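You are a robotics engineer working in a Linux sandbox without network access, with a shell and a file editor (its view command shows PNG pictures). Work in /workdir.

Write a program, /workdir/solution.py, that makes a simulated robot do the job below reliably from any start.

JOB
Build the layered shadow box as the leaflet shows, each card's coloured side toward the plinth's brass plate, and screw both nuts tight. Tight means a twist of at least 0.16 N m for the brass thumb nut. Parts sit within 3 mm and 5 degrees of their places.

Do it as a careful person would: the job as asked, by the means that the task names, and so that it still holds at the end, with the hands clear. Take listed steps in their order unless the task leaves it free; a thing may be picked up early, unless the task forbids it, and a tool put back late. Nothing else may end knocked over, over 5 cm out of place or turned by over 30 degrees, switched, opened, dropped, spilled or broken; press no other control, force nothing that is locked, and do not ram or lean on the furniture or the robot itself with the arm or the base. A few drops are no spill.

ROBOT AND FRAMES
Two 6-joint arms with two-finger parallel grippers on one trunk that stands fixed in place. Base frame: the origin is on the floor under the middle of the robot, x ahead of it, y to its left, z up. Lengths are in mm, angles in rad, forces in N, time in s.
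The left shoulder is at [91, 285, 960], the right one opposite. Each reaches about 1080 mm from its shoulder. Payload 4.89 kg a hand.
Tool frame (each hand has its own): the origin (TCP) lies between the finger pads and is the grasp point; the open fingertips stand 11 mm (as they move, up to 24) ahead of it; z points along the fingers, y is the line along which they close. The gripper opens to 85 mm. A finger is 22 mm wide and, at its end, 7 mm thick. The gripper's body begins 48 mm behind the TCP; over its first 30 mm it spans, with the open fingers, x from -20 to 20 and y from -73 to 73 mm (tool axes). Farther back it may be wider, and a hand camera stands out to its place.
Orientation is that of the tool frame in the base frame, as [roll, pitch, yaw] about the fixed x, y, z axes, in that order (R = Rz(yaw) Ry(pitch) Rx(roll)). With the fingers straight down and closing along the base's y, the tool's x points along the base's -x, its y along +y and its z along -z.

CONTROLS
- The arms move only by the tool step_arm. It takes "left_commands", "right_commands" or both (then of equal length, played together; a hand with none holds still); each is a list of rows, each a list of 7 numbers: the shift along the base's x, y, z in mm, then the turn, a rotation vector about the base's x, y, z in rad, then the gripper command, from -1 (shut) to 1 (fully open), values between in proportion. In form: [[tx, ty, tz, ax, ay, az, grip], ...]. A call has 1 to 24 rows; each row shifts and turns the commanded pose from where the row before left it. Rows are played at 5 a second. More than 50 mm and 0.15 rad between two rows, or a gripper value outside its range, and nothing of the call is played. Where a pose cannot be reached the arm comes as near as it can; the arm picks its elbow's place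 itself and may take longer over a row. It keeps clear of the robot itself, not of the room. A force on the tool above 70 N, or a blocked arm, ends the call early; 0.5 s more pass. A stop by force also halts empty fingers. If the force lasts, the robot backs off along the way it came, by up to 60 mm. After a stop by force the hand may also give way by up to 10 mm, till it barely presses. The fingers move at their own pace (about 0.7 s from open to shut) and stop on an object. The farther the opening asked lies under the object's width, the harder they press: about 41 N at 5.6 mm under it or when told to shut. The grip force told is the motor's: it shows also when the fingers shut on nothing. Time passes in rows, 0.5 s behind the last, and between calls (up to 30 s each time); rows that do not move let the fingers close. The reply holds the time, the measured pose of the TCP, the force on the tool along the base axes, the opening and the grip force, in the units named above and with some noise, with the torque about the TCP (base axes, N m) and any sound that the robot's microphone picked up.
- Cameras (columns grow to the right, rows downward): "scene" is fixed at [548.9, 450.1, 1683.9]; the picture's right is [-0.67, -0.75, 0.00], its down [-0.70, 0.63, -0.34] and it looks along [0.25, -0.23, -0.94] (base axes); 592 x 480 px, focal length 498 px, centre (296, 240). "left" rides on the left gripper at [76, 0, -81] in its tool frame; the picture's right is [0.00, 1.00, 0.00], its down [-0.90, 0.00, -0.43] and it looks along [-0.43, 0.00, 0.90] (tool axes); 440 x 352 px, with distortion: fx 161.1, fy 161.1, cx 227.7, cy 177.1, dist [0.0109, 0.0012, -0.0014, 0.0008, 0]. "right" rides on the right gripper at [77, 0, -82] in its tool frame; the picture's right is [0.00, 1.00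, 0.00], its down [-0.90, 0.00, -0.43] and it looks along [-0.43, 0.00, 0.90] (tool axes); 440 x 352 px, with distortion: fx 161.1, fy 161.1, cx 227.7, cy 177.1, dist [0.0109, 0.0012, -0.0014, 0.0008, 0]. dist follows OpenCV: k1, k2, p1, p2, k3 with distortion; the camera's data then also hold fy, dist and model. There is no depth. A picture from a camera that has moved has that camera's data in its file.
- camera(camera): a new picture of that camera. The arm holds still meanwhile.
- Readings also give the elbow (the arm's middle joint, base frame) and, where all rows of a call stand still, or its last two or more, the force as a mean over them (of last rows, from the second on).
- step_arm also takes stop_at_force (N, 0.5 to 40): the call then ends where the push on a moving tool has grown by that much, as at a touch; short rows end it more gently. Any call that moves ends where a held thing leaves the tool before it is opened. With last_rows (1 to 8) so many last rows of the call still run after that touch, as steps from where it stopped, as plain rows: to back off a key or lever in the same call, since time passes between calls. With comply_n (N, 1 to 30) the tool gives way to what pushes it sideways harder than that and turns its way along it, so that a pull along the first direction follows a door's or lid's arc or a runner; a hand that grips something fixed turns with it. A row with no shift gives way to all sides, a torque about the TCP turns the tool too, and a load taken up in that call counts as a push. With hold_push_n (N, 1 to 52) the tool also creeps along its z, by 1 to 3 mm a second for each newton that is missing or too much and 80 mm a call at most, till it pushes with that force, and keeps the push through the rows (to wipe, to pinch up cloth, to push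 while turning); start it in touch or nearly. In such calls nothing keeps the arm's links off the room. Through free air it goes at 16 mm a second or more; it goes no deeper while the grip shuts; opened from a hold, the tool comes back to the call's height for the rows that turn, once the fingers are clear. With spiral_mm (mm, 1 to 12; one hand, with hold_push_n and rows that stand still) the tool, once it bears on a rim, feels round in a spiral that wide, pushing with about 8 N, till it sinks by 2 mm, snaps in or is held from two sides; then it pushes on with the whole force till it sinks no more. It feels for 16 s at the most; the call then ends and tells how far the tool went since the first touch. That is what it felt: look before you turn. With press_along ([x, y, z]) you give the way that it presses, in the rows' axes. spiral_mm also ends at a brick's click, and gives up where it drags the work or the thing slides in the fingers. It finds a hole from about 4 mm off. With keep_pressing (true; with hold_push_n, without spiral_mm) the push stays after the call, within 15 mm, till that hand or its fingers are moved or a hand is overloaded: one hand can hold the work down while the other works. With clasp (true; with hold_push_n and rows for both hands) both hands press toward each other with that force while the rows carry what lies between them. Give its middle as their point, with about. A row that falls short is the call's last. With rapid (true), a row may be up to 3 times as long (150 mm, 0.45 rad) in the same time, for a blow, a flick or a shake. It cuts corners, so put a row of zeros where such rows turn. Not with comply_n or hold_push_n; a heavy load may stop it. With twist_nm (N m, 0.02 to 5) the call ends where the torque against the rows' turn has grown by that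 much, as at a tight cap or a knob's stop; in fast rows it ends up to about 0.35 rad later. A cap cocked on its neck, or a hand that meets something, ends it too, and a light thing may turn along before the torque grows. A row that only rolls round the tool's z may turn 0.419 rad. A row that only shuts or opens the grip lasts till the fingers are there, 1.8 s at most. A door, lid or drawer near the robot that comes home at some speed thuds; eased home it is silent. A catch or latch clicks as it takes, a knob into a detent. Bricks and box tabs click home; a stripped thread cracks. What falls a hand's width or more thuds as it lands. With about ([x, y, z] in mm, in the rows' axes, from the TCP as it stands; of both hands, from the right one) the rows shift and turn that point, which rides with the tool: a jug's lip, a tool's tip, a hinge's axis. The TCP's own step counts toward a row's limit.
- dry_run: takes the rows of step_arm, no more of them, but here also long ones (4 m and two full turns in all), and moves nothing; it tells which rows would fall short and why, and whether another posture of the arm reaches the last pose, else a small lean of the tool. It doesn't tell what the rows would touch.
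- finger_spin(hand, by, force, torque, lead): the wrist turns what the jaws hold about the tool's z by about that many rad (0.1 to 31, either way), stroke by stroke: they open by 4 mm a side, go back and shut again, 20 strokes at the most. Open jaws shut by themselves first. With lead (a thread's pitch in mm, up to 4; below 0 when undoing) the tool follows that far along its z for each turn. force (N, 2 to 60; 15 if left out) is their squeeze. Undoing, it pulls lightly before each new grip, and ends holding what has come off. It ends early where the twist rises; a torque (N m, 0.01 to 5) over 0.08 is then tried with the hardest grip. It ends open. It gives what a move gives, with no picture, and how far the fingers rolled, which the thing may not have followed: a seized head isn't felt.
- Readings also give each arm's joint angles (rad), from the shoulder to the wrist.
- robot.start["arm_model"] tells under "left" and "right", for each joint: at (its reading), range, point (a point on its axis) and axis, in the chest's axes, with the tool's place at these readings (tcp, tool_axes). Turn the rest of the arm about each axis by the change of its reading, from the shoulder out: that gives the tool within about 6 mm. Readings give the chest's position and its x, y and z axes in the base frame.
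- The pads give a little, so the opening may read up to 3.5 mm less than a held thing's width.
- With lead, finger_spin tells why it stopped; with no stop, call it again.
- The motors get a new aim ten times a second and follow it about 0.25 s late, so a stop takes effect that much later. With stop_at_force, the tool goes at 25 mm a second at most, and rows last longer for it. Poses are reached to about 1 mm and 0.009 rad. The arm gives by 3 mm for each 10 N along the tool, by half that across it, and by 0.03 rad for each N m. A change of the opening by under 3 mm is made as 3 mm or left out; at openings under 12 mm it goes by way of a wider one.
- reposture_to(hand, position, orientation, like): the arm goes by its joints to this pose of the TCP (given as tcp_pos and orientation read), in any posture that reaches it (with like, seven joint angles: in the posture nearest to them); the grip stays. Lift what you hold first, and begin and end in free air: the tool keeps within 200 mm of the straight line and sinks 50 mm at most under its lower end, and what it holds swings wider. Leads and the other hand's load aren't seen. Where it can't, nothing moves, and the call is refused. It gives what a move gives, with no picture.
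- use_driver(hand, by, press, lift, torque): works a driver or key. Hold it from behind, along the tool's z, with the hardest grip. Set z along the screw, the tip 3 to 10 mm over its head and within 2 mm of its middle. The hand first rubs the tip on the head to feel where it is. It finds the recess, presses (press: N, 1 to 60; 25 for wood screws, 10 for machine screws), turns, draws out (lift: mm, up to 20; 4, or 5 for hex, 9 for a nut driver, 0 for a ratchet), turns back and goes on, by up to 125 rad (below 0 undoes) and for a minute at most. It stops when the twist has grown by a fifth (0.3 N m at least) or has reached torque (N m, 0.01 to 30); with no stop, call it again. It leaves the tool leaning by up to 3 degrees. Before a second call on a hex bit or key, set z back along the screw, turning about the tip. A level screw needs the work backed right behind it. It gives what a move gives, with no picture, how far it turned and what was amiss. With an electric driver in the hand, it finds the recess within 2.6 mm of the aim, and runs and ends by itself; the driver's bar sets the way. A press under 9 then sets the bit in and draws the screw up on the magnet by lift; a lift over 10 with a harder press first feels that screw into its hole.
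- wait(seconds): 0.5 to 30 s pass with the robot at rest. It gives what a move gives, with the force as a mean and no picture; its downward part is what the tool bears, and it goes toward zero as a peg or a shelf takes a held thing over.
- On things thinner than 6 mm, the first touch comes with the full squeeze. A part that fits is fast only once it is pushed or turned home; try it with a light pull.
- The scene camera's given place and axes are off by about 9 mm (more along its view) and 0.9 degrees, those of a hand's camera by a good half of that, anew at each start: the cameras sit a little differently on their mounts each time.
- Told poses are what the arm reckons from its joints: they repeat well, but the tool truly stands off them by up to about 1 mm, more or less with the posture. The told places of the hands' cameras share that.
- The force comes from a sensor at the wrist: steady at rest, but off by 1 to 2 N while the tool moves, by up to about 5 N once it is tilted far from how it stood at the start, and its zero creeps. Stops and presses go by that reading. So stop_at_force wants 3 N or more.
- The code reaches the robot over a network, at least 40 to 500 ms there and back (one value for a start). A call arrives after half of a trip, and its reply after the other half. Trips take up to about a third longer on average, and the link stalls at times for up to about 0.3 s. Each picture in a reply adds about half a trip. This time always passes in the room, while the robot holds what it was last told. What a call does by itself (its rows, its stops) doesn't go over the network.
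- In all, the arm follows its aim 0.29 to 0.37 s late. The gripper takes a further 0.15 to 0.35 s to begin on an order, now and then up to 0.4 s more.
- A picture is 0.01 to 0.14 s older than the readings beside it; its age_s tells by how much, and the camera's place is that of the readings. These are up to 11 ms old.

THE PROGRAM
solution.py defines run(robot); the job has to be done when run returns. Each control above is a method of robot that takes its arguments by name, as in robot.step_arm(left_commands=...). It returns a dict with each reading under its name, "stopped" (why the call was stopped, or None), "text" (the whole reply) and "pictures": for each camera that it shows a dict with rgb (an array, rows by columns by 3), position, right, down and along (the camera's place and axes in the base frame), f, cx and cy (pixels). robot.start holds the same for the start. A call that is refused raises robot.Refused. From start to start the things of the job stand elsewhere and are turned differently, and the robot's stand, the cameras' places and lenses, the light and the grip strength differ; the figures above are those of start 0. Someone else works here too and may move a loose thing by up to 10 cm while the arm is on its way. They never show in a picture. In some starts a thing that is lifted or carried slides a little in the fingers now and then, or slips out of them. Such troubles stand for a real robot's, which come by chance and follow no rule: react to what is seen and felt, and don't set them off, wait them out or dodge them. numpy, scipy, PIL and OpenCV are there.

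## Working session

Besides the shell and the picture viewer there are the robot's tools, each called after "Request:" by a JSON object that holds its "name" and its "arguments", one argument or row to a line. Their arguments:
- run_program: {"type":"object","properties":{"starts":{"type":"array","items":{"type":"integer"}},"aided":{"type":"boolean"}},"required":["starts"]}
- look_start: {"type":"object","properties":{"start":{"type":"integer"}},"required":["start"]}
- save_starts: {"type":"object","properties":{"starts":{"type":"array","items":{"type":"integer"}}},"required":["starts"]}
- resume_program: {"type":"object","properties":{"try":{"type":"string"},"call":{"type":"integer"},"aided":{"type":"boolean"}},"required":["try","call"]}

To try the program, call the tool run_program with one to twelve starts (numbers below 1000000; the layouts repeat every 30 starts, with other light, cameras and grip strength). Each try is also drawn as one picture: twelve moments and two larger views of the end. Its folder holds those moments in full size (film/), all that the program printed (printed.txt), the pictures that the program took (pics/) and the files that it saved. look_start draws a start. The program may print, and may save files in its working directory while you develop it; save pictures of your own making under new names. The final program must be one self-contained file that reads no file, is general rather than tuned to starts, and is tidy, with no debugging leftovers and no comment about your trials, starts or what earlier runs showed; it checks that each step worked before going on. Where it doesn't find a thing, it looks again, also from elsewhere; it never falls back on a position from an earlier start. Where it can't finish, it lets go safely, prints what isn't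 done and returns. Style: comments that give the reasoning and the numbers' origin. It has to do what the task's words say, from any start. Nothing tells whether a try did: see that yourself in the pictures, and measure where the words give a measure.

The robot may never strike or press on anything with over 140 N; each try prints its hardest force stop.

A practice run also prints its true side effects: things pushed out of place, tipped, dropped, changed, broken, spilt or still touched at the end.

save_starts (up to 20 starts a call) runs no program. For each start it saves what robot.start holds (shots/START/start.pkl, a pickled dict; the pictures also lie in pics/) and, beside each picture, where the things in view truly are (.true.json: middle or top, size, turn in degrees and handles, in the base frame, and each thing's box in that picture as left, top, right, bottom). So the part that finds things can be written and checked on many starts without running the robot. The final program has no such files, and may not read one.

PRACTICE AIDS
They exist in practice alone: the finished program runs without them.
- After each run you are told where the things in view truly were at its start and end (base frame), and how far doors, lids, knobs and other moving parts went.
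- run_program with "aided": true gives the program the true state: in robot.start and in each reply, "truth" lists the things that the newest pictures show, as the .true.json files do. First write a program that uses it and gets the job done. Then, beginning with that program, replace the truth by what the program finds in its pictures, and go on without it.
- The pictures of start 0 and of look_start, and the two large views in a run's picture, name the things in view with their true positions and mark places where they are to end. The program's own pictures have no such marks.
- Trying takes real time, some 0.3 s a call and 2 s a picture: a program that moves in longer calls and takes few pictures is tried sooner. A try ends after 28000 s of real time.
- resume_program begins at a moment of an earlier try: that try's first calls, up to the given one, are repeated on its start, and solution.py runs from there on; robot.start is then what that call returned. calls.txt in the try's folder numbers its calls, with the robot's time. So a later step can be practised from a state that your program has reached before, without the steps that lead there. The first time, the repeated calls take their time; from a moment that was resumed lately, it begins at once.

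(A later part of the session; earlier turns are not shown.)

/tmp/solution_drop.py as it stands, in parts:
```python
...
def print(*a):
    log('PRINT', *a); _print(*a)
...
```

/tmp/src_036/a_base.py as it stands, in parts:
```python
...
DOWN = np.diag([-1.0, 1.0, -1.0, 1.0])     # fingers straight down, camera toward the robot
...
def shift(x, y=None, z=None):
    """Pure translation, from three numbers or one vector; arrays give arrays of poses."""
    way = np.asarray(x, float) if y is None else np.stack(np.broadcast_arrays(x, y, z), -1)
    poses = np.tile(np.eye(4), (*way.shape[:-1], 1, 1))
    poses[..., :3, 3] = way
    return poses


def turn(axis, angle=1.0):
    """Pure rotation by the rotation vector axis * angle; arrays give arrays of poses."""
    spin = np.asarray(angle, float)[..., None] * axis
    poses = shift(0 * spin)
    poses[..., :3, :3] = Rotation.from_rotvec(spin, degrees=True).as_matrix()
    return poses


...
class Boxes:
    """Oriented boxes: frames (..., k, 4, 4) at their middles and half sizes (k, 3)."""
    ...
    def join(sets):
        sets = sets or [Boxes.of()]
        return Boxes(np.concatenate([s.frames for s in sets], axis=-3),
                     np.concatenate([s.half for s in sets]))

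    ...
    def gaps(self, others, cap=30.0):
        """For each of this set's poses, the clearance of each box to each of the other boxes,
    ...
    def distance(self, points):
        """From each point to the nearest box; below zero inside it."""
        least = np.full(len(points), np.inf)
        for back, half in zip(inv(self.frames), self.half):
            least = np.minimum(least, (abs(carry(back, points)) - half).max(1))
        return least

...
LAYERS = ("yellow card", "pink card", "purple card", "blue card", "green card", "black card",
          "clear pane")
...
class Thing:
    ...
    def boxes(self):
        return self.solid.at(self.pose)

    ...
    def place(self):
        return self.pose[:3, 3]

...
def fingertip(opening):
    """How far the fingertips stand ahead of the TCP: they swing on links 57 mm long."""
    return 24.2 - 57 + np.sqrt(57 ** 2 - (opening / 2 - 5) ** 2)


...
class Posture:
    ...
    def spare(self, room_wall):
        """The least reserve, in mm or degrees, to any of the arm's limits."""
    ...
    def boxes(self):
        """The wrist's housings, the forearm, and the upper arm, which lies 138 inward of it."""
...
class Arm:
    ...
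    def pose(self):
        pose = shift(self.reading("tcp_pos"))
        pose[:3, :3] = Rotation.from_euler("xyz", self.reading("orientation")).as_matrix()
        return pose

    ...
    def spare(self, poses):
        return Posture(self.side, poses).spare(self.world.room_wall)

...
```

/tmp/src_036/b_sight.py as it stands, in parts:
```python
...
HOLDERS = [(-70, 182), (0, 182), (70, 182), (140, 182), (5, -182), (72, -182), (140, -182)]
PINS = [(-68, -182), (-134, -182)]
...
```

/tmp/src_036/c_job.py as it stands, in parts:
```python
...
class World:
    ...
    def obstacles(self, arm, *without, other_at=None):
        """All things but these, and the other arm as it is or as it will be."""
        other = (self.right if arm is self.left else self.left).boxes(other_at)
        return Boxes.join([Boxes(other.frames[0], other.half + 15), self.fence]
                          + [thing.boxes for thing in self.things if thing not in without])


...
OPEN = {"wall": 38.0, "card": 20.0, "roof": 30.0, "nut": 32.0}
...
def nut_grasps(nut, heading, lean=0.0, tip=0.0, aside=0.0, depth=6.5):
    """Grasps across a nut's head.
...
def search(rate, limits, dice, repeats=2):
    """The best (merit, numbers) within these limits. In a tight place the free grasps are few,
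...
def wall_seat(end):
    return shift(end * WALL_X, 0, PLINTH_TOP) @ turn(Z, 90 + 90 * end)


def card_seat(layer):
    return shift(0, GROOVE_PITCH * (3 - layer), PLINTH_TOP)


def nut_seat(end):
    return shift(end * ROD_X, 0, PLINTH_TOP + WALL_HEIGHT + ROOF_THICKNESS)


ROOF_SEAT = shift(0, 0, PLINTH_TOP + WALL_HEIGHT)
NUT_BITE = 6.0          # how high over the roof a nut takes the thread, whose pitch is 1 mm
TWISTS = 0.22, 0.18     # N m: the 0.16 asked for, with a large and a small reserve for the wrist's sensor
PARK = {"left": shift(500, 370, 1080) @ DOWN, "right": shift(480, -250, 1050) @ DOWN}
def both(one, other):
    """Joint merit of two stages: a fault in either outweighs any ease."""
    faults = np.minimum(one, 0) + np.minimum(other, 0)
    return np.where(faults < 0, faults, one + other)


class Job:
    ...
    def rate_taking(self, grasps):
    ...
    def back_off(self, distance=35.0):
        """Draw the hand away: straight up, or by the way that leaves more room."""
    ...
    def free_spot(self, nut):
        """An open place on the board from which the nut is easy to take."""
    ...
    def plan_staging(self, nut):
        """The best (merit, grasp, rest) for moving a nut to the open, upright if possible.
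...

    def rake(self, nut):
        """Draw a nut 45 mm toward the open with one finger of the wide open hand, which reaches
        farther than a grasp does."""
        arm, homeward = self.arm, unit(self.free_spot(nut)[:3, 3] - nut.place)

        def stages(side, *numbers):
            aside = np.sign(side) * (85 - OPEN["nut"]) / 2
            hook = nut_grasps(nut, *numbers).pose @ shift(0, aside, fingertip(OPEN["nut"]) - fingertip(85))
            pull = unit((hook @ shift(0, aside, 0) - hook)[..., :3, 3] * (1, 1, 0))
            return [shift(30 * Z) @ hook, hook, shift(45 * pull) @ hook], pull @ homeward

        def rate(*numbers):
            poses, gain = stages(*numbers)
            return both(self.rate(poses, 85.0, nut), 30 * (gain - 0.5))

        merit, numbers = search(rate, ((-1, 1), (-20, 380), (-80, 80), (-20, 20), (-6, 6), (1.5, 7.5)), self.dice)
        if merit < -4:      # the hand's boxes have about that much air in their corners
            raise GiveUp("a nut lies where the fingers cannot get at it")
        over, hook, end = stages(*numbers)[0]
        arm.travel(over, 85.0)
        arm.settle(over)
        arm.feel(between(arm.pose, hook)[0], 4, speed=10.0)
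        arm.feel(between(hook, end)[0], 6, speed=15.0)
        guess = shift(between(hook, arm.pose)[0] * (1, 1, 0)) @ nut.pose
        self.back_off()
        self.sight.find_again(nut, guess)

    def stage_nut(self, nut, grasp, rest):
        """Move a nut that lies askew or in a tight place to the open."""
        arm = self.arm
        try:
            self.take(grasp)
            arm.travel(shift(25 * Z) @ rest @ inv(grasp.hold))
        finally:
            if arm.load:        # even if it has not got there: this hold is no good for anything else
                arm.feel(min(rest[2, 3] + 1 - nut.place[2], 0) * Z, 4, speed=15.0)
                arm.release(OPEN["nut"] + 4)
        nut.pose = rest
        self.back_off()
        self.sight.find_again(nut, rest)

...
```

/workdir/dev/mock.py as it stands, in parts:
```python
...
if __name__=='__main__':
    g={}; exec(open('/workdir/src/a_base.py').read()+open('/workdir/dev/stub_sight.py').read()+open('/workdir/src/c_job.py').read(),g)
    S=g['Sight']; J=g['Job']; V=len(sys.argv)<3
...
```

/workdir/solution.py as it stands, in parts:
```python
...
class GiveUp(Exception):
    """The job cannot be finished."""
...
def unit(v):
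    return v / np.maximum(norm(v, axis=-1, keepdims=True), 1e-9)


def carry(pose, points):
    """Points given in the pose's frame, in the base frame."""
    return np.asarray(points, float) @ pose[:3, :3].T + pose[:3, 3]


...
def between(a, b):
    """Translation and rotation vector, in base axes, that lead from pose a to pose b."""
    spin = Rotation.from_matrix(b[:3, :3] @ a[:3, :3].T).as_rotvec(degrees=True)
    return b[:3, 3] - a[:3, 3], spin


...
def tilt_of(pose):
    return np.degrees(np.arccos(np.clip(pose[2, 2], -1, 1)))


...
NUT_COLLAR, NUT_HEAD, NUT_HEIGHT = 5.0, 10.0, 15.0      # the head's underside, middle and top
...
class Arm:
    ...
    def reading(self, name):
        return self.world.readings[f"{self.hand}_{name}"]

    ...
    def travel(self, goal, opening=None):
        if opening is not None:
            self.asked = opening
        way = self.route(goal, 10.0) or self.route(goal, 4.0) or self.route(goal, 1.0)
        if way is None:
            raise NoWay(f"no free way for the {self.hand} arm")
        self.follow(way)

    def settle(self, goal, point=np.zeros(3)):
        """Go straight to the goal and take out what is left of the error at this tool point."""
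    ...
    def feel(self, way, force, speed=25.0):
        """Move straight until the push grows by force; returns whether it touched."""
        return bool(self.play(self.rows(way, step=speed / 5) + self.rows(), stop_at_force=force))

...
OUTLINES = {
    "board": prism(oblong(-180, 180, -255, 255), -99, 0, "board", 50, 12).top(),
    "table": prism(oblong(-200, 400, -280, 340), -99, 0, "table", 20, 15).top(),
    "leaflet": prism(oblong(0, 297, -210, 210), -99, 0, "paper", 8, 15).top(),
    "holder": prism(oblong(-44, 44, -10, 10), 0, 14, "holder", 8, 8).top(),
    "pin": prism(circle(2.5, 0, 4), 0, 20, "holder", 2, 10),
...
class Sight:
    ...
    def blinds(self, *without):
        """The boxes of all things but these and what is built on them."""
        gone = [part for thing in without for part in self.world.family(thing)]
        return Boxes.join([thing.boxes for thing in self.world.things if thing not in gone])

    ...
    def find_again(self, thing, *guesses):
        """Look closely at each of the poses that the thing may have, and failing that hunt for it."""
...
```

```bash
cd /workdir/runs/036_start450; python - <<'E'
import cv2,numpy as np
ims=[]
for n in (357,362,364,366,378,380,385,393,399,433,450,466):
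    im=cv2.imread(f'pics/{n}_left.png'); cv2.putText(im,str(n),(4,14),0,.5,(0,255,255),1); ims.append(im)
cv2.imwrite('/tmp/v.png',np.vstack([np.hstack(ims[i:i+4]) for i in range(0,12,4)]))
E
sed -n 314,350p calls.txt | tr '\n' ';'; sed -n 170,260p /workdir/src/a_base.py
```

```text
314 864.1 s finger_spin;315 865.6 s step_arm;316 872.2 s step_arm;317 872.3 s camera;318 873.3 s step_arm;319 874.8 s step_arm;320 875.9 s step_arm;321 878.5 s step_arm;322 878.6 s camera;323 882.6 s step_arm;324 882.6 s camera;325 890.3 s step_arm;326 890.4 s camera;327 891.6 s step_arm;328 892.7 s step_arm;329 893.8 s step_arm;330 895.1 s step_arm;331 897.2 s step_arm;332 898.8 s step_arm;333 900.2 s step_arm;334 901.8 s step_arm;335 902.9 s step_arm;336 905.6 s step_arm;337 905.7 s camera;338 909.7 s step_arm;339 909.8 s camera;340 914.0 s step_arm;341 914.1 s camera;342 925.1 s step_arm;343 928.0 s step_arm;344 928.2 s camera;345 940.0 s step_arm;346 941.1 s step_arm;347 942.6 s step_arm;348 946.7 s step_arm;349 948.3 s step_arm;350 950.6 s step_arm;            least = np.where((0 < enter) & (enter < np.minimum(leave, least)), enter, least)
        return least


# ------------------------------------------------------------------------------- the parts
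# Sizes were measured in calibrated pictures. Each part's origin is the middle of its foot.

PLINTH_TOP = 20.0           # the brass plate is on the plinth's -y face
ROD_X, ROD_TOP = 70.0, 141.0
WALL_X, WALL_HEIGHT = 67.0, 101.0       # a wall's middle; its grooves face its own +x
CARD_HEIGHT = 100.0         # a card's coloured side is its -y face
GROOVE_PITCH = 14.0
ROOF_THICKNESS, CREST_TOP = 8.0, 38.0
NUT_COLLAR, NUT_HEAD, NUT_HEIGHT = 5.0, 10.0, 15.0      # the head's underside, middle and top
BOARD_THICKNESS = 9.0
ROOM_WALL = 350.0           # from the middle of the board's place on the table

# The leaflet's order, from the back of the box to the front.
LAYERS = ("yellow card", "pink card", "purple card", "blue card", "green card", "black card",
          "clear pane")

# The lower edge of each card's window, from left to right as seen from its coloured side.
SKYLINES = {
    "pink card": [(-52, 57), (-25, 73), (-9, 57), (1, 62), (21, 50), (38, 59), (52, 53)],
    "purple card": [(-52, 51), (-28, 51), (22, 37), (52, 47)],
    "blue card": [(-52, 29), (11, 29), (17, 63), (27, 29), (52, 29)],
    "green card": [(-52, 29), (-43, 29), (-34, 70), (-22, 24), (52, 19)],
    "black card": [(-52, 15), (52, 15)],
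}
WINDOW_TOP = 88.5

ROOF_PLATE = Boxes.of(*((-88, 88, y0, y1, 0, ROOF_THICKNESS) for y0, y1 in ((-9, 9), (-62, -48), (48, 62))),
                      (-88, -50, -62, 62, 0, ROOF_THICKNESS), (50, 88, -62, 62, 0, ROOF_THICKNESS))
SOLIDS = {
    "plinth": Boxes.of((-88, 88, -62, 62, 0, PLINTH_TOP),
                       (-73, -67, -3, 3, PLINTH_TOP, ROD_TOP), (67, 73, -3, 3, PLINTH_TOP, ROD_TOP)),
    "wall": Boxes.of((-10, 4, -56, 56, 0, WALL_HEIGHT), (-10, 10, -52, 52, 0, WALL_HEIGHT)),
    "card": Boxes.of((-62, 62, -1.5, 1.5, 0, CARD_HEIGHT)),
    "roof": Boxes.join([ROOF_PLATE, Boxes.of((-26, 26, -6, 6, ROOF_THICKNESS, CREST_TOP))]),
    "nut": Boxes.of((-12, 12, -12, 12, 0, NUT_HEIGHT)),
    "holder": Boxes.of((-44, 44, -10, -2, 0, 14), (-44, 44, 2, 10, 0, 14)),
    "pin": Boxes.of((-3, 3, -3, 3, 0, 21)),
    # The board's origin is the middle of its top, with x pointing away from the robot.
    "board": Boxes.of((-180, 180, -255, 255, -BOARD_THICKNESS, 0)),
    # The table's origin lies under the board's; the room's wall runs along its left edge.
    "table": Boxes.of((-200, 400, -280, 340, -40, 0), (-900, 600, ROOM_WALL, 450, -700, 1200)),
    # The leaflet's origin is the middle of its lower edge; x runs up its leaning face.
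    "leaflet": Boxes.of((0, 305, -210, 210, -10, 0)),
}
# Where it matters that eyes and fingers can pass through a window: its bars, and steps under it.
WINDOWED = {name: Boxes.of((-62, 62, -1.5, 1.5, WINDOW_TOP, CARD_HEIGHT),
                           *((x, x + 10, -1.5, 1.5, 0, CARD_HEIGHT) for x in (-62, 52)),
                           *((a[0], b[0], -1.5, 1.5, 0, max(a[1], b[1])) for a, b in zip(line, line[1:])))
            for name, line in SKYLINES.items()}
GRIP_WIDTH = {"wall": 20.0, "card": 3.0, "roof": 12.0, "nut": 24.0}

# The flat parts as slabs: a frame in the middle with y across the large faces, and the size.
SLABS = {"card": (shift(0, 0, CARD_HEIGHT / 2), (124, 3, CARD_HEIGHT)),
         "wall": (shift(0, 0, WALL_HEIGHT / 2) @ turn(Z, 90), (104, 20, WALL_HEIGHT)),
         "roof": (shift(0, 0, ROOF_THICKNESS / 2) @ turn(X, 90), (176, ROOF_THICKNESS, 124))}


class Thing:
    def __init__(self, name, kind, pose):
        self.name, self.kind, self.pose, self.solid = name, kind, pose, SOLIDS[kind]
        self.dropped = None         # its pose on the board right under where it last slipped

    @property
    def boxes(self):
        return self.solid.at(self.pose)

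    @property
    def place(self):
        return self.pose[:3, 3]

    @property
    def middle(self):
        """The middle of its main box, in its own frame."""
        return SOLIDS[self.kind].frames[0, :3, 3]


# ------------------------------------------------------------------------------- the arms


def fingertip(opening):
    """How far the fingertips stand ahead of the TCP: they swing on links 57 mm long."""
    return 24.2 - 57 + np.sqrt(57 ** 2 - (opening / 2 - 5) ** 2)


def gripper_boxes(opening):
    """Pads, finger links, knuckles, palm, camera, its bracket and flange in the tool's frame.
```

View /tmp/v.png

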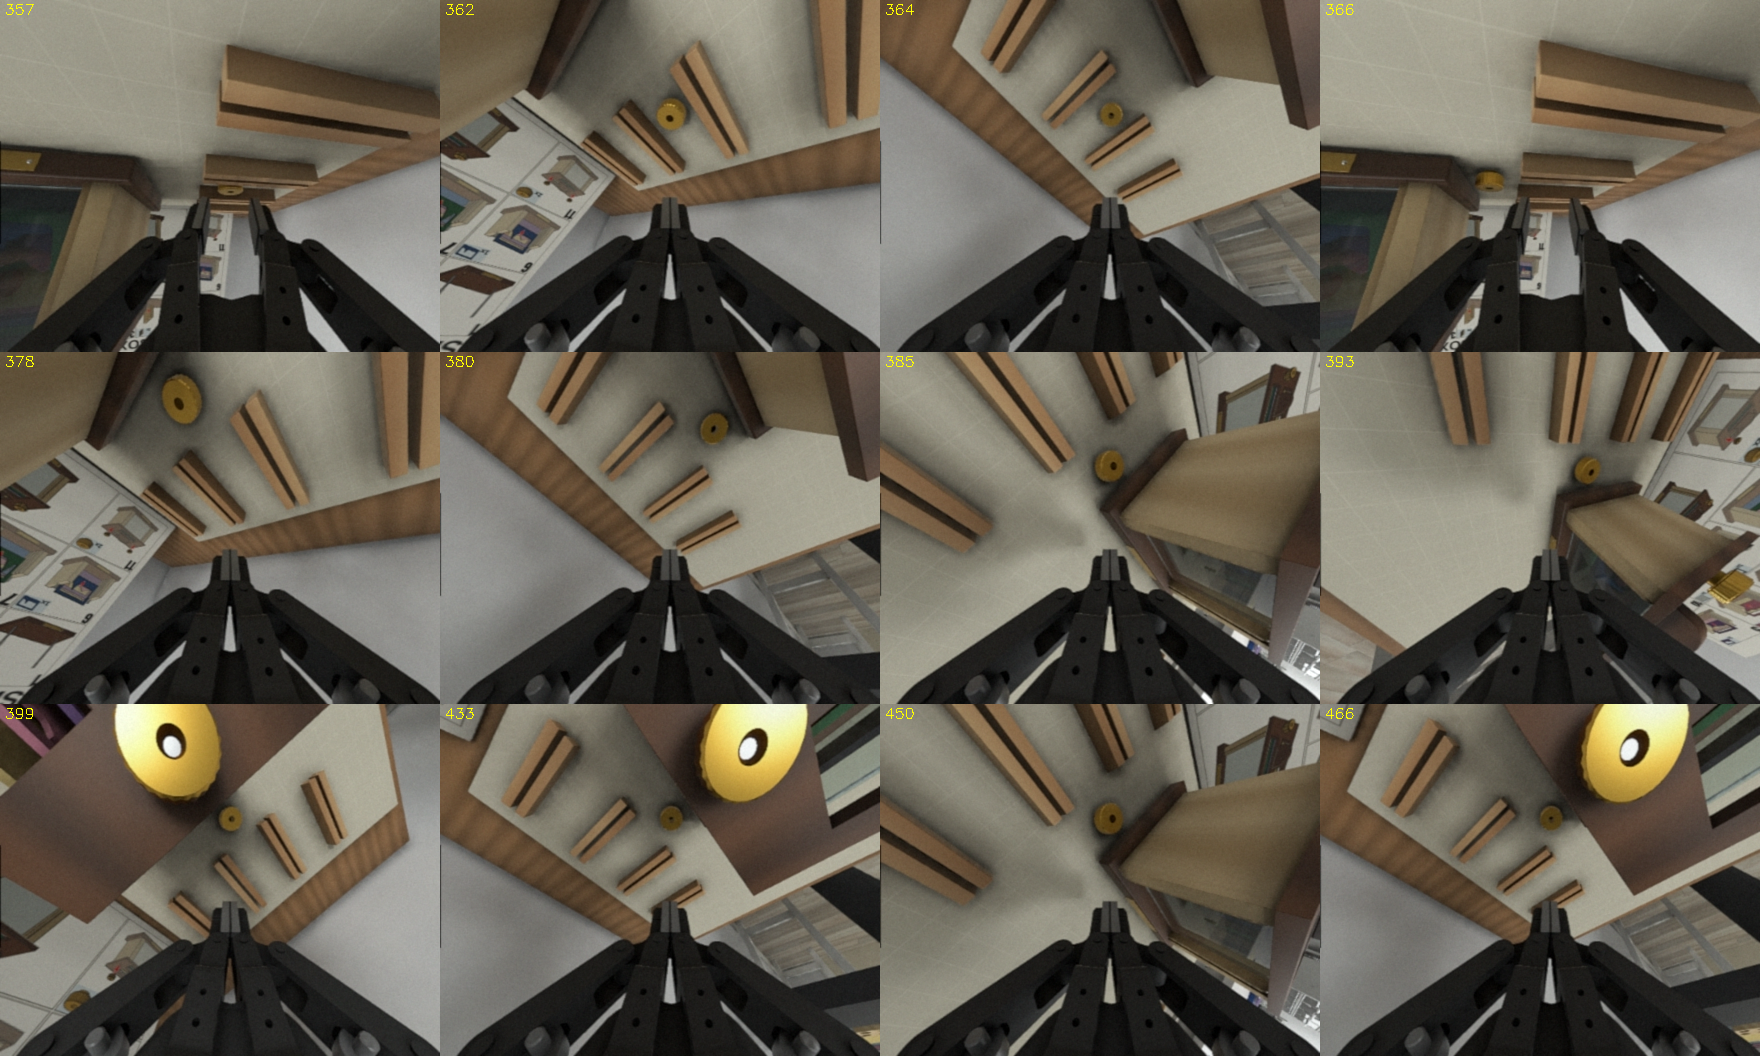

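```bash
cd /workdir; sed -n 253,490p src/a_base.py
```

```text
def fingertip(opening):
    """How far the fingertips stand ahead of the TCP: they swing on links 57 mm long."""
    return 24.2 - 57 + np.sqrt(57 ** 2 - (opening / 2 - 5) ** 2)


def gripper_boxes(opening):
    """Pads, finger links, knuckles, palm, camera, its bracket and flange in the tool's frame.
    The sizes were found by touching the table's edge."""
    tip, inner = fingertip(opening), opening / 2
    knuckle = 63 + opening / 8.5
    sides = [(-x, x, s * inner, s * (inner + y), back, front) for s in (-1, 1)
             for x, y, back, front in ((11, 7.5, tip - 38, tip), (8, 13.5, tip - 42, tip - 6),
                                       (16, 36, tip - 62, tip - 41),
                                       (20, 18 + (knuckle - inner) / 2, -55, tip - 62))]
    return Boxes.of(*sides, (-20, 20, -inner, inner, -55, -48),
                    (-20, 20, -knuckle, knuckle, -84, -55),
                    (-38, 38, -38, 38, -150, -75), (38, 108, -24, 24, -125, -70),
                    (-54, -38, -17, 17, -125, -78), (-42, 42, -42, 42, -285, -150))


class Posture:
    """Closed-form inverse kinematics of one arm for an array of tool poses.

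    The lengths are read off robot.start["arm_model"]: the base axis stands at (60, +-420),
    the shoulder at z 960, the links are 425 and 392 long, the wrist's centre lies 242 behind
    the TCP and 134 inward of the arm's plane, and the wrist's two offsets are 100 and 127.
    """

    def __init__(self, side, poses):
        self.shoulder = np.array([60.0, 420.0 * side, 960.0])
        z = poses[:, :3, 2]
        self.centre = poses[:, :3, 3] - 242 * z
        out = self.centre - self.shoulder
        heading = (np.arctan2(out[:, 1], out[:, 0])
                   + side * np.arcsin(134 / np.maximum(norm(out[:, :2], axis=1), 135)))
        self.normal = np.stack([-np.sin(heading), np.cos(heading), 0 * heading], 1)
        self.link = unit(np.cross(z, self.normal))
        self.wrist = self.centre - 100 * self.link + 127 * side * self.normal
        self.stretch = norm(self.wrist - self.shoulder, axis=1)
        self.roll = np.degrees(np.arccos(np.clip(-(poses[:, :3, 0] * self.link).sum(1), -1, 1)))
        self.skew = np.degrees(np.arcsin(np.clip(abs((z * self.normal).sum(1)), 0, 1)))
        along = unit(self.wrist - self.shoulder)
        bend = np.arccos(np.clip((self.stretch ** 2 + 392 ** 2 - 425 ** 2)
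                                 / (2 * 392 * self.stretch), -1, 1))[:, None]
        self.forearm = np.cos(bend) * along - np.sin(bend) * np.cross(along, self.normal)
        self.fold = 90 + np.degrees(np.arctan2(-(self.forearm * self.link).sum(1),
                                               (np.cross(self.forearm, self.normal) * self.link).sum(1)))
        self.inward = -side * self.normal

    def spare(self, room_wall):
        """The least reserve, in mm or degrees, to any of the arm's limits."""
        return np.min([814 - self.stretch,              # 817 is a straight elbow
                       self.stretch - 200,
                       168 - self.roll,                 # the last joint turns +-175
                       178 - self.fold,                # the wrist's first joint ends at 183
                       65 - self.skew,                  # at 90 the wrist is singular
                       room_wall - 88 - self.wrist[:, 1]], axis=0)  # its housing is 75 thick

    def boxes(self):
        """The wrist's housings, the forearm, and the upper arm, which lies 138 inward of it."""
        forearm, inward = self.forearm, self.inward
        upper = self.wrist - 392 * forearm - self.shoulder
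        frames = np.tile(np.eye(4), (len(forearm), 4, 1, 1))
        for k, (middle, x) in enumerate(((self.centre - 50 * self.link, self.link),
                                         (self.wrist + 64 * inward, self.link),
                                         (self.wrist - 196 * forearm, forearm),
                                         (self.shoulder + upper / 2 + 138 * inward, unit(upper)))):
            frames[:, k, :3] = np.stack([x, self.normal, np.cross(x, self.normal), middle], 2)
        return Boxes(frames, np.array([[90.0, 45, 45], [45, 110, 45], [230, 45, 45], [275, 70, 65]]))


class Arm:
    """One arm: its readings, what it carries, and moves that keep clear of the known things."""

    def __init__(self, world, hand):
        self.world, self.hand = world, hand
        self.side = 1 if hand == "left" else -1
        self.asked = 85.0           # the opening asked for
        self.load = None            # the carried Thing
        self.hold = None            # its pose in the tool's frame
        self.first_hold = None      # the same before any sliding; None for a makeshift hold

    # -- state

    def reading(self, name):
        return self.world.readings[f"{self.hand}_{name}"]

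    @property
    def pose(self):
        pose = shift(self.reading("tcp_pos"))
        pose[:3, :3] = Rotation.from_euler("xyz", self.reading("orientation")).as_matrix()
        return pose

    @property
    def opening(self):
        return self.reading("opening")

    def boxes(self, poses=None, opening=None):
        poses = self.pose[None] if poses is None else poses
        opening = self.opening if opening is None else opening
        return Boxes.join([gripper_boxes(opening).at(poses), Posture(self.side, poses).boxes()])

    def laden(self, poses, opening):
        """The arm's boxes with those of its load, which may have slid down in the fingers."""
        load = [SOLIDS[self.load.kind].at(shift(-slide * Z) @ poses @ self.hold)
                for slide in (0, 6) if self.load]
        return Boxes.join([self.boxes(poses, opening), *load])

    def spare(self, poses):
        return Posture(self.side, poses).spare(self.world.room_wall)

    # -- planning

    def route(self, goal, margin):
        """Poses to pass on the way to the goal, or None: the shortest way through a small
        graph of poses above both ends, whose edges are checked only when a way uses them."""
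        start = self.pose
        fixed = self.world.obstacles(self, self.load)

        def free(poses):
            gaps = self.laden(poses, max(self.opening, self.asked)).gaps(fixed)
            return np.c_[gaps.reshape(len(poses), -1), self.spare(poses) + margin]

        nodes = [start, goal]
        for end in (start, goal):
            home = unit((Posture(self.side, end[None]).shoulder - end[:3, 3]) * (1, 1, 0))
            nodes += [shift(up * Z + back * home) @ end
                      for up in (0, 25, 60, 100, 150) for back in (0, 20, 50, 120) if up + back]
            nodes += [shift(-back * end[:3, 2]) @ end for back in (30, 80)]
        for x, y, z in itertools.product((560, 700), (150, 320), (1020, 1100)):
            place = shift(x, y if self.side > 0 else y - 400, z)
            nodes += [place @ turn(Z, yaw) @ DOWN for yaw in (-120, -50, 50, 120)]
        for pose in sweep(start, goal, 90.0)[1:-1]:
            level = max(start[2, 3], goal[2, 3]) - pose[2, 3]
            nodes += [shift(out, 0, level + up) @ pose for out in (-40, 0, 40) for up in (0, 25)]
        nodes = np.array(nodes)
        room = free(nodes)
        if room[1].min() < -3:
            return None
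        # What is close together at either end may stay as close on the way.
        need = np.minimum(margin, room[:2].min(0) - 1.5)
        nodes = nodes[(room >= need).all(1)]
        cosine = (np.einsum("aij,bij->ab", nodes[:, :3, :3], nodes[:, :3, :3]) - 1) / 2
        cost = (40 + norm(nodes[:, None, :3, 3] - nodes[None, :, :3, 3], axis=2)
                + 4 * np.degrees(np.arccos(np.clip(cosine, -1, 1))))
        if self.load:
            # Should the load slip, it had better fall a short way and far from the table's edge.
            x, y, z = carry(inv(self.world.one("table").pose), (nodes @ self.hold)[:, :3, 3]).T
            risk = z / 200 + np.maximum(z + 50 - np.minimum(x + 200, y + 280), 0) / 50
            cost *= 1 + risk[:, None] + risk
        checked = set()
        while True:
            length, before = dijkstra(cost, indices=0, return_predecessors=True)
            if np.isinf(length[1]):
                return None
            way = [1]
            while way[0]:
                way.insert(0, before[way[0]])
            for a, b in zip(way, way[1:]):
                if (a, b) not in checked:
                    if (free(sweep(nodes[a], nodes[b])) < need).any():
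                        cost[a, b] = cost[b, a] = np.inf
                        break
                    checked.add((a, b))
            else:
                return list(nodes[way[1:]])

    # -- moving

    def rows(self, way=np.zeros(3), spin=np.zeros(3), step=36.0, swing=7.5):
        """Equal rows for a straight move, each of at most step mm and swing degrees."""
        count = int(np.ceil(max(norm(way) / step, norm(spin) / swing, 1e-6)))
        row = [*(np.asarray(way) / count), *np.radians(spin / count), self.asked / 42.5 - 1]
        return [[float(v) for v in row]] * count

    def take(self, reply):
        """Note a reply's readings, and whether the load is still between the fingers."""
        self.world.readings = reply
        if self.load:
            self.load.pose = self.pose @ self.hold
            if self.opening < GRIP_WIDTH[self.load.kind] / 3 or "left the tool" in str(reply["stopped"]):
                name, self.load = self.load.name, None
                raise Slipped(f"the {name} slipped out of the fingers")
        return reply["stopped"]

    def play(self, rows, **options):
        """Play rows; returns why they were stopped, if they were."""
        for k in range(0, len(rows), 24):
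            commands = {f"{self.hand}_commands": rows[k:k + 24]}
            stopped = self.take(self.world.robot.step_arm(**commands, **options))
            if stopped:
                return stopped
        return None

    def follow(self, poses, step=36.0):
        """Go through the poses, pausing at each so that the lagging arm cuts no corner."""
        rows = []
        for a, b in zip([self.pose] + poses, poses):
            rows += self.rows(*between(a, b), step) + self.rows()
        stopped = self.play(rows)
        if stopped:
            raise Trouble(f"the {self.hand} arm was {stopped}")
        if max(map(norm, between(self.pose, poses[-1]))) > 10:
            raise NoWay(f"the {self.hand} arm fell short of its goal")

    def travel(self, goal, opening=None):
        if opening is not None:
            self.asked = opening
        way = self.route(goal, 10.0) or self.route(goal, 4.0) or self.route(goal, 1.0)
        if way is None:
            raise NoWay(f"no free way for the {self.hand} arm")
        self.follow(way)

    def settle(self, goal, point=np.zeros(3)):
        """Go straight to the goal and take out what is left of the error at this tool point."""
        self.follow([goal], step=15.0)
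        for _ in range(3):
            error = carry(goal, point) - carry(self.pose, point)
            spin = between(self.pose, goal)[1]
            if norm(spin) > 0.45:
                self.follow([goal])
            elif norm(error) > 0.35:
                self.follow([shift(error) @ self.pose])
            else:
                break

    def feel(self, way, force, speed=25.0):
        """Move straight until the push grows by force; returns whether it touched."""
        return bool(self.play(self.rows(way, step=speed / 5) + self.rows(), stop_at_force=force))

    def grip(self, opening):
        self.asked = opening
        self.play(self.rows())

    def release(self, opening):
        self.load = None
        self.grip(opening)
```

```bash
cd /workdir; export OMP_NUM_THREADS=1 OPENBLAS_NUM_THREADS=1; cat > /tmp/n1.py <<'E'
exec(open('/workdir/dev/lab.py').read())
np.set_printoptions(precision=1,suppress=True,linewidth=200)
def scene(bx=790,by=255,px=855,py=255,nutxy=(823,366)):
    rb=type('R',(),{})(); 
    rb.start={'left_tcp_pos':[600,300,1000],'left_orientation':[np.pi,0,np.pi],'left_opening':32,'right_tcp_pos':[480,-250,1050],'right_orientation':[np.pi,0,np.pi],'right_opening':85}
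    J=Job(rb); w=J.world; B=shift(bx,by,749)
    P=shift(px,py,749)@turn(Z,-90)
    w.things=[Thing('board','board',B),Thing('table','table',B@shift(0,0,-9)),Thing('leaflet','leaflet',B@shift(188.5,0,-9)@turn(Y,-60))]
    w.things+=[Thing('holder','holder',B@shift(x,y,0)@turn(Z,90)) for x,y in HOLDERS]+[Thing('pin','pin',B@shift(x,y,0)) for x,y in PINS]
    w.things.append(Thing('plinth','plinth',P))
    for n,k,s in [('wall','wall',wall_seat(1)),('wall','wall',wall_seat(-1)),('roof','roof',ROOF_SEAT),('nut','nut',nut_seat(-1))]+[(n,'card',card_seat(i)) for i,n in enumerate(LAYERS)]:
        t=Thing(n,k,P@s); w.things.append(t); w.built[t]=s
    on=abs(nutxy[0]-bx)<180 and abs(nutxy[1]-by)<255
    nut=Thing('nut','nut',shift(*nutxy,749 if on else 740)); w.things.append(nut)
    return J,nut
if __name__=='__main__':
    J,nut=scene()
    for _ in range(3):
        t=time.time(); m,g,r=J.plan_staging(nut); print(round(m,1),g.pose[:3,2],g.pose[:3,1],g.pose[:3,0],g.pose[:3,3],round(time.time()-t))
    def rate(*n): return J.rate_taking(nut_grasps(nut,*n))
    for lim in (((-20, 380), (-170, 170), (-15, 15), (-6, 6), (2, 7.5)),((-20, 380), (-170, 170), (-35, 35), (-6, 6), (2, 7.5))):
      for _ in range(3):
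        m,n=search(rate,lim,J.dice); g=nut_grasps(nut,*n); print(round(m,1),n,g.pose[:3,2],'spare',J.arm.spare(g.pose[None]),J.arm.boxes(g.pose[None],32).gaps(J.world.obstacles(J.arm,nut)).min(-1).round(0) if 0 else '')
E
python /tmp/n1.py; sed -n 100,170p src/a_base.py
```

```text
-3.7 [ 0.4 -0.1 -0.9] [0.5 0.8 0.1] [-0.7  0.5 -0.4] [810.5 371.6 775.9] 9
-3.9 [ 0.5 -0.1 -0.9] [0.5 0.8 0.1] [-0.7  0.5 -0.5] [810.3 371.5 775. ] 9
-3.4 [ 0.4 -0.1 -0.9] [0.5 0.8 0.1] [-0.7  0.5 -0.4] [809.5 372.3 775.8] 8
-3.5 [328.5 -25.6   6.3  -6.    3.1] [ 0.4 -0.1 -0.9] spare [3.2] 
-3.4 [327.5 -23.3   5.4  -5.8   3.2] [ 0.4 -0.1 -0.9] spare [3.5] 
-3.3 [327.5 -27.    7.8  -5.8   2.4] [ 0.4 -0.1 -0.9] spare [3.] 
-3.0 [273.9 -10.1  24.5   4.5   2.1] [ 0.4 -0.1 -0.9] spare [7.7] 
-3.3 [ 82.4   4.4 -25.1   5.1   2. ] [ 0.4 -0.1 -0.9] spare [3.1] 
-3.2 [266.   -6.6  22.7  -0.7   2.7] [ 0.4 -0.1 -0.9] spare [4.7] 
def tilt_of(pose):
    return np.degrees(np.arccos(np.clip(pose[2, 2], -1, 1)))


def yaw_of(pose):
    return np.degrees(np.arctan2(pose[1, 0], pose[0, 0]))


class Boxes:
    """Oriented boxes: frames (..., k, 4, 4) at their middles and half sizes (k, 3)."""

    def __init__(self, frames, half):
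        self.frames, self.half = frames, half

    @staticmethod
    def of(*extents):
        """From (x0, x1, y0, y1, z0, z1) tuples."""
        ends = np.array(extents, float).reshape(-1, 3, 2)
        return Boxes(shift(ends.mean(2)), np.ptp(ends, axis=2) / 2)

    @staticmethod
    def join(sets):
        sets = sets or [Boxes.of()]
        return Boxes(np.concatenate([s.frames for s in sets], axis=-3),
                     np.concatenate([s.half for s in sets]))

    def at(self, poses):
        return Boxes(poses[..., None, :, :] @ self.frames, self.half)

    def gaps(self, others, cap=30.0):
        """For each of this set's poses, the clearance of each box to each of the other boxes,
        at most cap. Those have one pose, or as many as this set."""
        frames = self.frames.reshape(-1, len(self.half), 4, 4)
        back = np.broadcast_to(inv(others.frames), (len(frames), len(others.half), 4, 4))
        local = np.einsum("nmij,nkj->nkmi", back[..., :3, :], frames[..., 3], optimize=True)
        rough = norm(np.maximum(abs(local) - others.half, 0), axis=-1)
        n, k, m = np.nonzero(rough - norm(self.half, axis=1)[:, None] < cap)
        # Separating-axis test on the pairs that are near: 3 + 3 face normals, 9 edge pairs.
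        rel = back[n, m] @ frames[n, k]
        r, t, a, b = rel[:, :3, :3], rel[:, :3, 3], others.half[m], self.half[k]
        q = abs(r)
        i, j = [1, 2, 0], [2, 0, 1]
        edges = (abs(t[:, j, None] * r[:, i] - t[:, i, None] * r[:, j])
                 - a[:, i, None] * q[:, j] - a[:, j, None] * q[:, i]
                 - b[:, None, i] * q[:, :, j] - b[:, None, j] * q[:, :, i])
        edges = np.where(q < 0.999, edges / np.sqrt(np.maximum(1 - q * q, 1e-6)), -np.inf)
        apart = np.hstack([abs(t) - a - np.einsum("pij,pj->pi", q, b),
                           abs(np.einsum("pij,pi->pj", r, t)) - b - np.einsum("pij,pi->pj", q, a),
                           edges.reshape(-1, 9)]).max(1)
        gaps = np.full(rough.shape, cap)
        gaps[n, k, m] = np.minimum(apart, cap)
        return gaps

    def gap(self, others, cap=30.0):
        return self.gaps(others, cap).min((1, 2), initial=cap)

    def distance(self, points):
        """From each point to the nearest box; below zero inside it."""
        least = np.full(len(points), np.inf)
        for back, half in zip(inv(self.frames), self.half):
            least = np.minimum(least, (abs(carry(back, points)) - half).max(1))
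        return least

    def hit(self, eye, rays):
        """At which multiple of each ray from the eye it first enters a box."""
        least = np.full(len(rays), np.inf)
        for back, half in zip(inv(self.frames), self.half):
            start, ray = carry(back, eye), rays @ back[:3, :3].T + 1e-9
            near, far = (-half - start) / ray, (half - start) / ray
            enter, leave = np.minimum(near, far).max(1), np.maximum(near, far).min(1)
            least = np.where((0 < enter) & (enter < np.minimum(leave, least)), enter, least)
```

```bash
cd /workdir; export OMP_NUM_THREADS=1 OPENBLAS_NUM_THREADS=1; cat > /tmp/n2.py <<'E'
__name__='x'; exec(open('/tmp/n1.py').read())
cfg={'a':dict(),'b':dict(bx=840,by=305,px=873,py=305)}[sys.argv[1]]
J,nut=scene(**cfg); w=J.world; bx,by=cfg.get('bx',790),cfg.get('by',255)
others=Boxes.join([t.boxes for t in w.things if t is not nut and t.kind not in('board','table')])
xs=np.arange(-45,190,18)+bx; print('    ',' '.join(f'{x:4d}' for x in xs))
for y in np.r_[np.arange(290,120,-30),118,111,104,-104,-111,-118,np.arange(-140,-280,-40)]+by:
    row=[]
    for x in xs:
        on=abs(x-bx)<180 and abs(y-by)<255
        nut.pose=shift(x,y,749 if on else 740)
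        if others.distance(nut.place[None]+8*Z)[0]<12: row.append('   #'); continue
        def rate(*n): return J.rate_taking(nut_grasps(nut,*n))
        m,n=search(rate,((-20, 380), (-170, 170), (-15, 15), (-6, 6), (2, 7.5)),J.dice,0)
        row.append('   .' if m>0 else f'{m:4.0f}')
    print(f'{y:4d}',' '.join(row),flush=True)
E
(timeout 560 python /tmp/n2.py a > /tmp/n2a.txt &  timeout 560 python /tmp/n2.py b > /tmp/n2b.txt; wait); cat /tmp/n2a.txt /tmp/n2b.txt
```

```text
      745  763  781  799  817  835  853  871  889  907  925  943  961  979
 545    .    .    .    .    .    .    .    .    .    .    .    .    .    .
 515   -0   -0   -0   -0   -1   -0   -0   -1   -0    .   -1   -1    .    .
 485    .    .    #    #    .    .    #    #    .    .    #    #    .   -7
 455    .    .    #    #    .    .    #    #    .    .    #    #    .    #
 425    .    .    #    #    .    .    #    #    .    .    #    #    .    #
 395    .    .    #    #    .    .    #    #    .    .    #    #    .    #
 373    .    .    .    .    .   -3   -8   -8   -5   -3    .    .    .    #
 366    .    .    .   -1   -6   -5  -10  -12  -10   -1    .    .    .    #
 359    .    .    .   -2   -9   -9  -13  -15  -11   -3   -0    .    .    #
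 151    .    .    .    .    .    .    .    .    .    .    .    .    .    #
 144    .    .    .    .    .    .    .    .    .    .    .    .    .    #
 137    .    .    .    .    .    .    .    .    .    .    .    .    .    #
 115    .    .    #    #    .    .    #    #    .    .    #    #    .    #
  75    .    .    #    #    .    .    #    #    .    .    #    #    .    #
  35    .    .    #    #    .    .    #    #    .    .    #    #    .    #
  -5    .    .    .    .    .    .    .    .    .    .    .    .    .    .
      795  813  831  849  867  885  903  921  939  957  975  993 1011 1029
 595    .    .    .    .    .    .    .    .    .    .    .    .    .   -1
 565    .    .    .    .   -0   -0   -0    .   -0    .   -1   -1    .   -0
 535    .    .    #    #    .    .    #    #    .    .    #    #    .   -6
 505    .    .    #    #    .    .    #    #    .    .    #    #    .    #
 475    .    .    #    #    .    .    #    #    .    .    #    #    .    #
 445    .    .    #    #    .    .    #    #    .    .    #    #    .    #
 423    .    .   -1   -1   -4   -5   -5   -1    .    .    .    .    .    #
 416    .    .   -5   -4   -7   -8   -9   -4    .    .    .    .    .    #
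 409    .    .   -4   -6   -9  -13  -12   -7   -1    .    .    .    .    #
 201    .    .    .    .    .    .    .    .    .    .    .    .    .    #
 194    .    .    .    .    .    .    .    .    .    .    .    .    .    #
 187    .    .    .    .    .    .    .    .    .    .    .    .    .    #
 165    .    .    #    #    .    .    #    #    .    .    #    #    .    #
 125    .    .    #    #    .    .    #    #    .    .    #    #    .    #
  85    .    .    #    #    .    .    #    #    .    .    #    #    .    #
  45    .    .    .    .    .    .    .    .    .    .    .    .    .    .
```

```bash
cd /workdir; export OMP_NUM_THREADS=1 OPENBLAS_NUM_THREADS=1; cat > /tmp/n3.py <<'E'
__name__='x'; exec(open('/tmp/n1.py').read())
cfg={'a':dict(),'b':dict(bx=840,by=305,px=873,py=305)}[sys.argv[1]]
J,nut=scene(**cfg); w=J.world; bx,by=cfg.get('bx',790),cfg.get('by',255)
xs=np.arange(10,140,18)+bx; print('    ',' '.join(f'{x:16d}' for x in xs))
for y in np.r_[118,111,104,98]+by:
    row=[]
    for x in xs:
        def poses(head,steep,roll,h): return shift(x,y,749+h)@turn(Z,head)@turn(Y,-steep)@turn(Z,roll)@DOWN@shift(-fingertip(0)*Z)
        def rate(*n): return J.rate([poses(*n)],0.0,nut)
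        m,n=search(rate,((-180,180),(0,80),(-180,180),(6,14)),J.dice,0)
        z=poses(*n)[:3,2]
        row.append(f'{m:3.0f}({n[0]:4.0f}{n[1]:3.0f}{n[2]:4.0f})')
    print(f'{y:4d}',' '.join(row),flush=True)
E
(timeout 560 python /tmp/n3.py a > /tmp/n2a.txt &  timeout 560 python /tmp/n3.py b > /tmp/n2b.txt; wait); cat /tmp/n2a.txt /tmp/n2b.txt
```

```text
                  800              818              836              854              872              890              908              926
 373  49(   3 39 -90)  49(   3 40 -90)  49(   4 49  91)  47(   1 53 -81)  44(   1 57 -88)  -1(  -9 50-117)  38(-157 16  68)  40(-153 11  56)
 366  49(  -5 31 -83)  49(  -3 41 -85)  49(  -3 46 -86)  48(  -2 55 -89)  42(  -3 56 -85)  -5( -11 50-114)  33(-151 17  60)  39(-146 13  47)
 359  47(  -4 53 -87)  47(  -4 53 -88)  47(  -5 47 -84)  45(  -5 54 -87)  40(  -9 56 -84)  -7(-151 22  64)  -3(-147 18  53)  35(-139 15  37)
 353  -2( -26 29 113)  -2( -18 43 104)  -2( -16 46 -79)  -2( -14 53 -81)  -2( -14 52 -81)  -6( -12 60 -90)  -6(-142 20  46)  -1(-136 16  31)
                  850              868              886              904              922              940              958              976
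 423  49(  -1 44 -91)  48(  -0 53  97)  41(  -7 55 -71)  33( -13 45 -92)  -0(-145 15  66)  40(-135 10  48)  43(-109  5  13)  46( -25  4 135)
 416  49(  -4 45  94)  48(  -1 54  93)  47(  -5 56 -84)  -2( -15 49 -80)  -3( -13 52 -50)  37(-131 13  41)  41(-110  8  11)  45( -55  6 161)
 409  47(  -8 44 -84)  47(  -7 51  93)  43( -10 55 -82)  -2( -11 59 -90)  -5(-136 17  51)  -0(-126 14  33)  38(-111 11   9)  44( -72  8 175)
 403  -2( -17 51 -79)  -2( -15 54  99)  -2( -16 51 -79)  -2( -14 59 -87)  -8(-104 13   0)  -3(-123 16  28)  34(-109 13   5)  43( -78  9 177)
```

```bash
cd /workdir; export OMP_NUM_THREADS=1 OPENBLAS_NUM_THREADS=1; cp solution.py /tmp/solution_036.py
python - <<'E'
exec(open('/workdir/dev/ed.py').read())
s=open('src/c_job.py').read()
a=s.index('    def rake(self, nut):'); b=s.index('    def stage_nut(self')
s=s[:a]+'''    def plan_hooking(self, nut, homeward):
        """The best (merit, opening, tool pose, pull) for one finger of the wide open hand behind
        a nut, which reaches farther than a grasp does."""
        def stages(side, *numbers):
            aside = np.sign(side) * (85 - OPEN["nut"]) / 2
            pose = nut_grasps(nut, *numbers).pose @ shift(0, aside, fingertip(OPEN["nut"]) - fingertip(85))
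            return pose, unit((pose @ shift(0, aside, 0) - pose)[..., :3, 3] * (1, 1, 0))

        def rate(*numbers):
            poses, pulls = stages(*numbers)
            return both(self.rate([shift(30 * Z) @ poses, poses, shift(RAKE * pulls) @ poses], 85.0, nut),
                        30 * (pulls @ homeward - 0.5))

        merit, numbers = search(rate, ((-1, 1), (-20, 380), (-80, 80), (-20, 20), (-6, 6), (1.5, 7.5)), self.dice)
        return merit, 85.0, *stages(*numbers)

    def plan_dragging(self, nut, homeward):
        """The same for the shut fingertips on a nut's top, which need the least room."""
        top = (*carry(nut.pose, NUT_HEAD * Z)[:2], carry(nut.pose, OUTLINES["nut"].point)[:, 2].max())
        fixed = self.sight.blinds(nut)

        def stages(heading, lean, roll, course):
            pose = turn(Z, heading) @ turn(Y, lean) @ turn(Z, roll) @ DOWN
            lowest = fingertip(0) * Z - (11, 7.5, 0) * np.clip(8 * pose[..., 2, :3], -1, 1)
            return shift(top) @ pose @ shift(-lowest), turn(Z, course)[..., :3, 0]

        def rate(*numbers):
            poses, pulls = stages(*numbers)
            lane = np.min([fixed.distance(top - Z + way * pulls) for way in (RAKE / 2, RAKE)], axis=0) - 12
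            return both(self.rate([shift(30 * Z) @ poses, poses, shift(RAKE * pulls) @ poses], 0.0, nut),
                        np.minimum(lane, 30 * (pulls @ homeward - 0.3)))

        merit, numbers = search(rate, ((-20, 380), (0, 60), (-20, 380), (-20, 380)), self.dice)
        return merit, 0.0, *stages(*numbers)

    def rake(self, nut):
        """Draw a nut that cannot be grasped toward the open."""
        arm, homeward = self.arm, unit(self.free_spot(nut)[:3, 3] - nut.place)
        plan = self.plan_hooking(nut, homeward)
        merit, opening, pose, pull = plan if plan[0] > 0 else max(plan, self.plan_dragging(nut, homeward), key=first)
        if merit < -4:      # the hand's boxes have about that much air in their corners
            raise GiveUp("a nut lies where the fingers cannot get at it")
        arm.travel(shift(30 * Z) @ pose, opening)
        arm.settle(shift(30 * Z) @ pose)
        if opening:
            arm.feel(between(arm.pose, pose)[0], 4, speed=10.0)
            arm.feel(RAKE * pull, 6, speed=15.0)
        else:
            arm.feel(between(arm.pose, pose)[0] - 4 * Z, 4, speed=10.0)
            print('touch', between(pose, arm.pose)[0], arm.reading('ft_force'))
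            arm.feel(RAKE * pull - Z, 15, speed=15.0)
            print('pulled', between(pose, arm.pose)[0], arm.reading('ft_force'))
        guess = shift(between(pose, arm.pose)[0] * (1, 1, 0)) @ nut.pose
        self.back_off()
        self.sight.find_again(nut, guess)

'''+s[b:]
s=s.replace('''TWISTS = 0.22''','''RAKE = 45.0             # how far a nut is drawn out of a tight place at a time
TWISTS = 0.22''')
open('src/c_job.py','w').write(s)
E
cat > /tmp/n4.py <<'E'
__name__='x'; exec(open('/tmp/n1.py').read())
cfg={'a':dict(),'b':dict(bx=840,by=305,px=873,py=305)}[sys.argv[1]]
J,nut=scene(**cfg); w=J.world; bx,by=cfg.get('bx',790),cfg.get('by',255)
xs=np.arange(12,140,18)+bx; print('    ',' '.join(f'{x:20d}' for x in xs))
for y in np.r_[118,110,101]+by:
    row=[]
    for x in xs:
        nut.pose=shift(x,y,749); h=unit(J.free_spot(nut)[:3,3]-nut.place)
        a=J.plan_hooking(nut,h); b=J.plan_dragging(nut,h)
        row.append(f'{a[0]:3.0f}/{b[0]:3.0f}({b[3][0]:4.1f}{b[3][1]:5.1f}{tilt_of(b[2]@DOWN):3.0f})')
    print(f'{y:4d}',' '.join(row),flush=True)
E
(timeout 560 python /tmp/n4.py a > /tmp/n2a.txt 2>&1 &  timeout 560 python /tmp/n4.py b > /tmp/n2b.txt 2>&1; wait); cat /tmp/n2a.txt /tmp/n2b.txt
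```

```text
                      802                  820                  838                  856                  874                  892                  910                  928
 373  48/ 52(-1.0 -0.2 52)  -1/ 52(-1.0 -0.3 60)  -6/ 51(-1.0 -0.1 52)  -6/ 48(-1.0 -0.1 60)  -6/ -0(-1.0  0.0 55)  -7/ -3(-1.0 -0.0 57)  -8/ -7(-1.0  0.0 32)  -7/ -6(-0.9  0.3 13)
 365  46/ 52(-1.0 -0.2 45)  -2/ 52(-1.0 -0.0 60)  -9/ 48(-1.0 -0.1 58) -10/ 48(-1.0 -0.0 60) -11/ -3(-1.0 -0.2 56) -11/ -5(-1.0 -0.1 59) -11/-10(-1.0  0.3 17)  -9/ -6(-0.9  0.5 13)
 356  -0/ 52(-1.0  0.1 58)  -4/ 49(-1.0  0.1 55) -12/ 34(-1.0  0.0 55) -14/ -1(-1.0  0.0 57) -15/ -8(-1.0 -0.0 52) -16/-11(-1.0  0.2 11) -15/-10(-1.0  0.2 18) -12/ -8(-0.9  0.4 15)
                      852                  870                  888                  906                  924                  942                  960                  978
 423  -2/ 51(-1.0 -0.1 50)  -3/ 50(-1.0 -0.0 59)  -3/ 41(-1.0 -0.2 56)  -3/ -3(-1.0  0.0 36)  -3/ -6(-1.0  0.1 11)  -4/ -5(-1.0 -0.0 40)  -3/ -5(-1.0  0.0 11)  -1/ -1(-0.9  0.5  5)
 415  -6/ 49(-1.0 -0.0 56)  -7/ 48(-1.0  0.0 58)  -7/ 35(-1.0 -0.1 55)  -7/ -3(-1.0 -0.1 59)  -7/ -8(-1.0  0.2 13)  -8/ -6(-1.0  0.1 13)  -6/ -5(-1.0  0.2 11)  -2/ 35(-0.7  0.7  4)
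 406  -7/ 41(-1.0  0.1 59) -11/ -1(-1.0  0.1 56) -11/ -5(-1.0  0.0 60) -12/ -8(-1.0  0.1 56) -12/-10(-1.0  0.1 17) -12/ -8(-1.0  0.2 15) -10/ -8(-1.0  0.3 12)  -4/ -3(-0.6  0.8  0)
```

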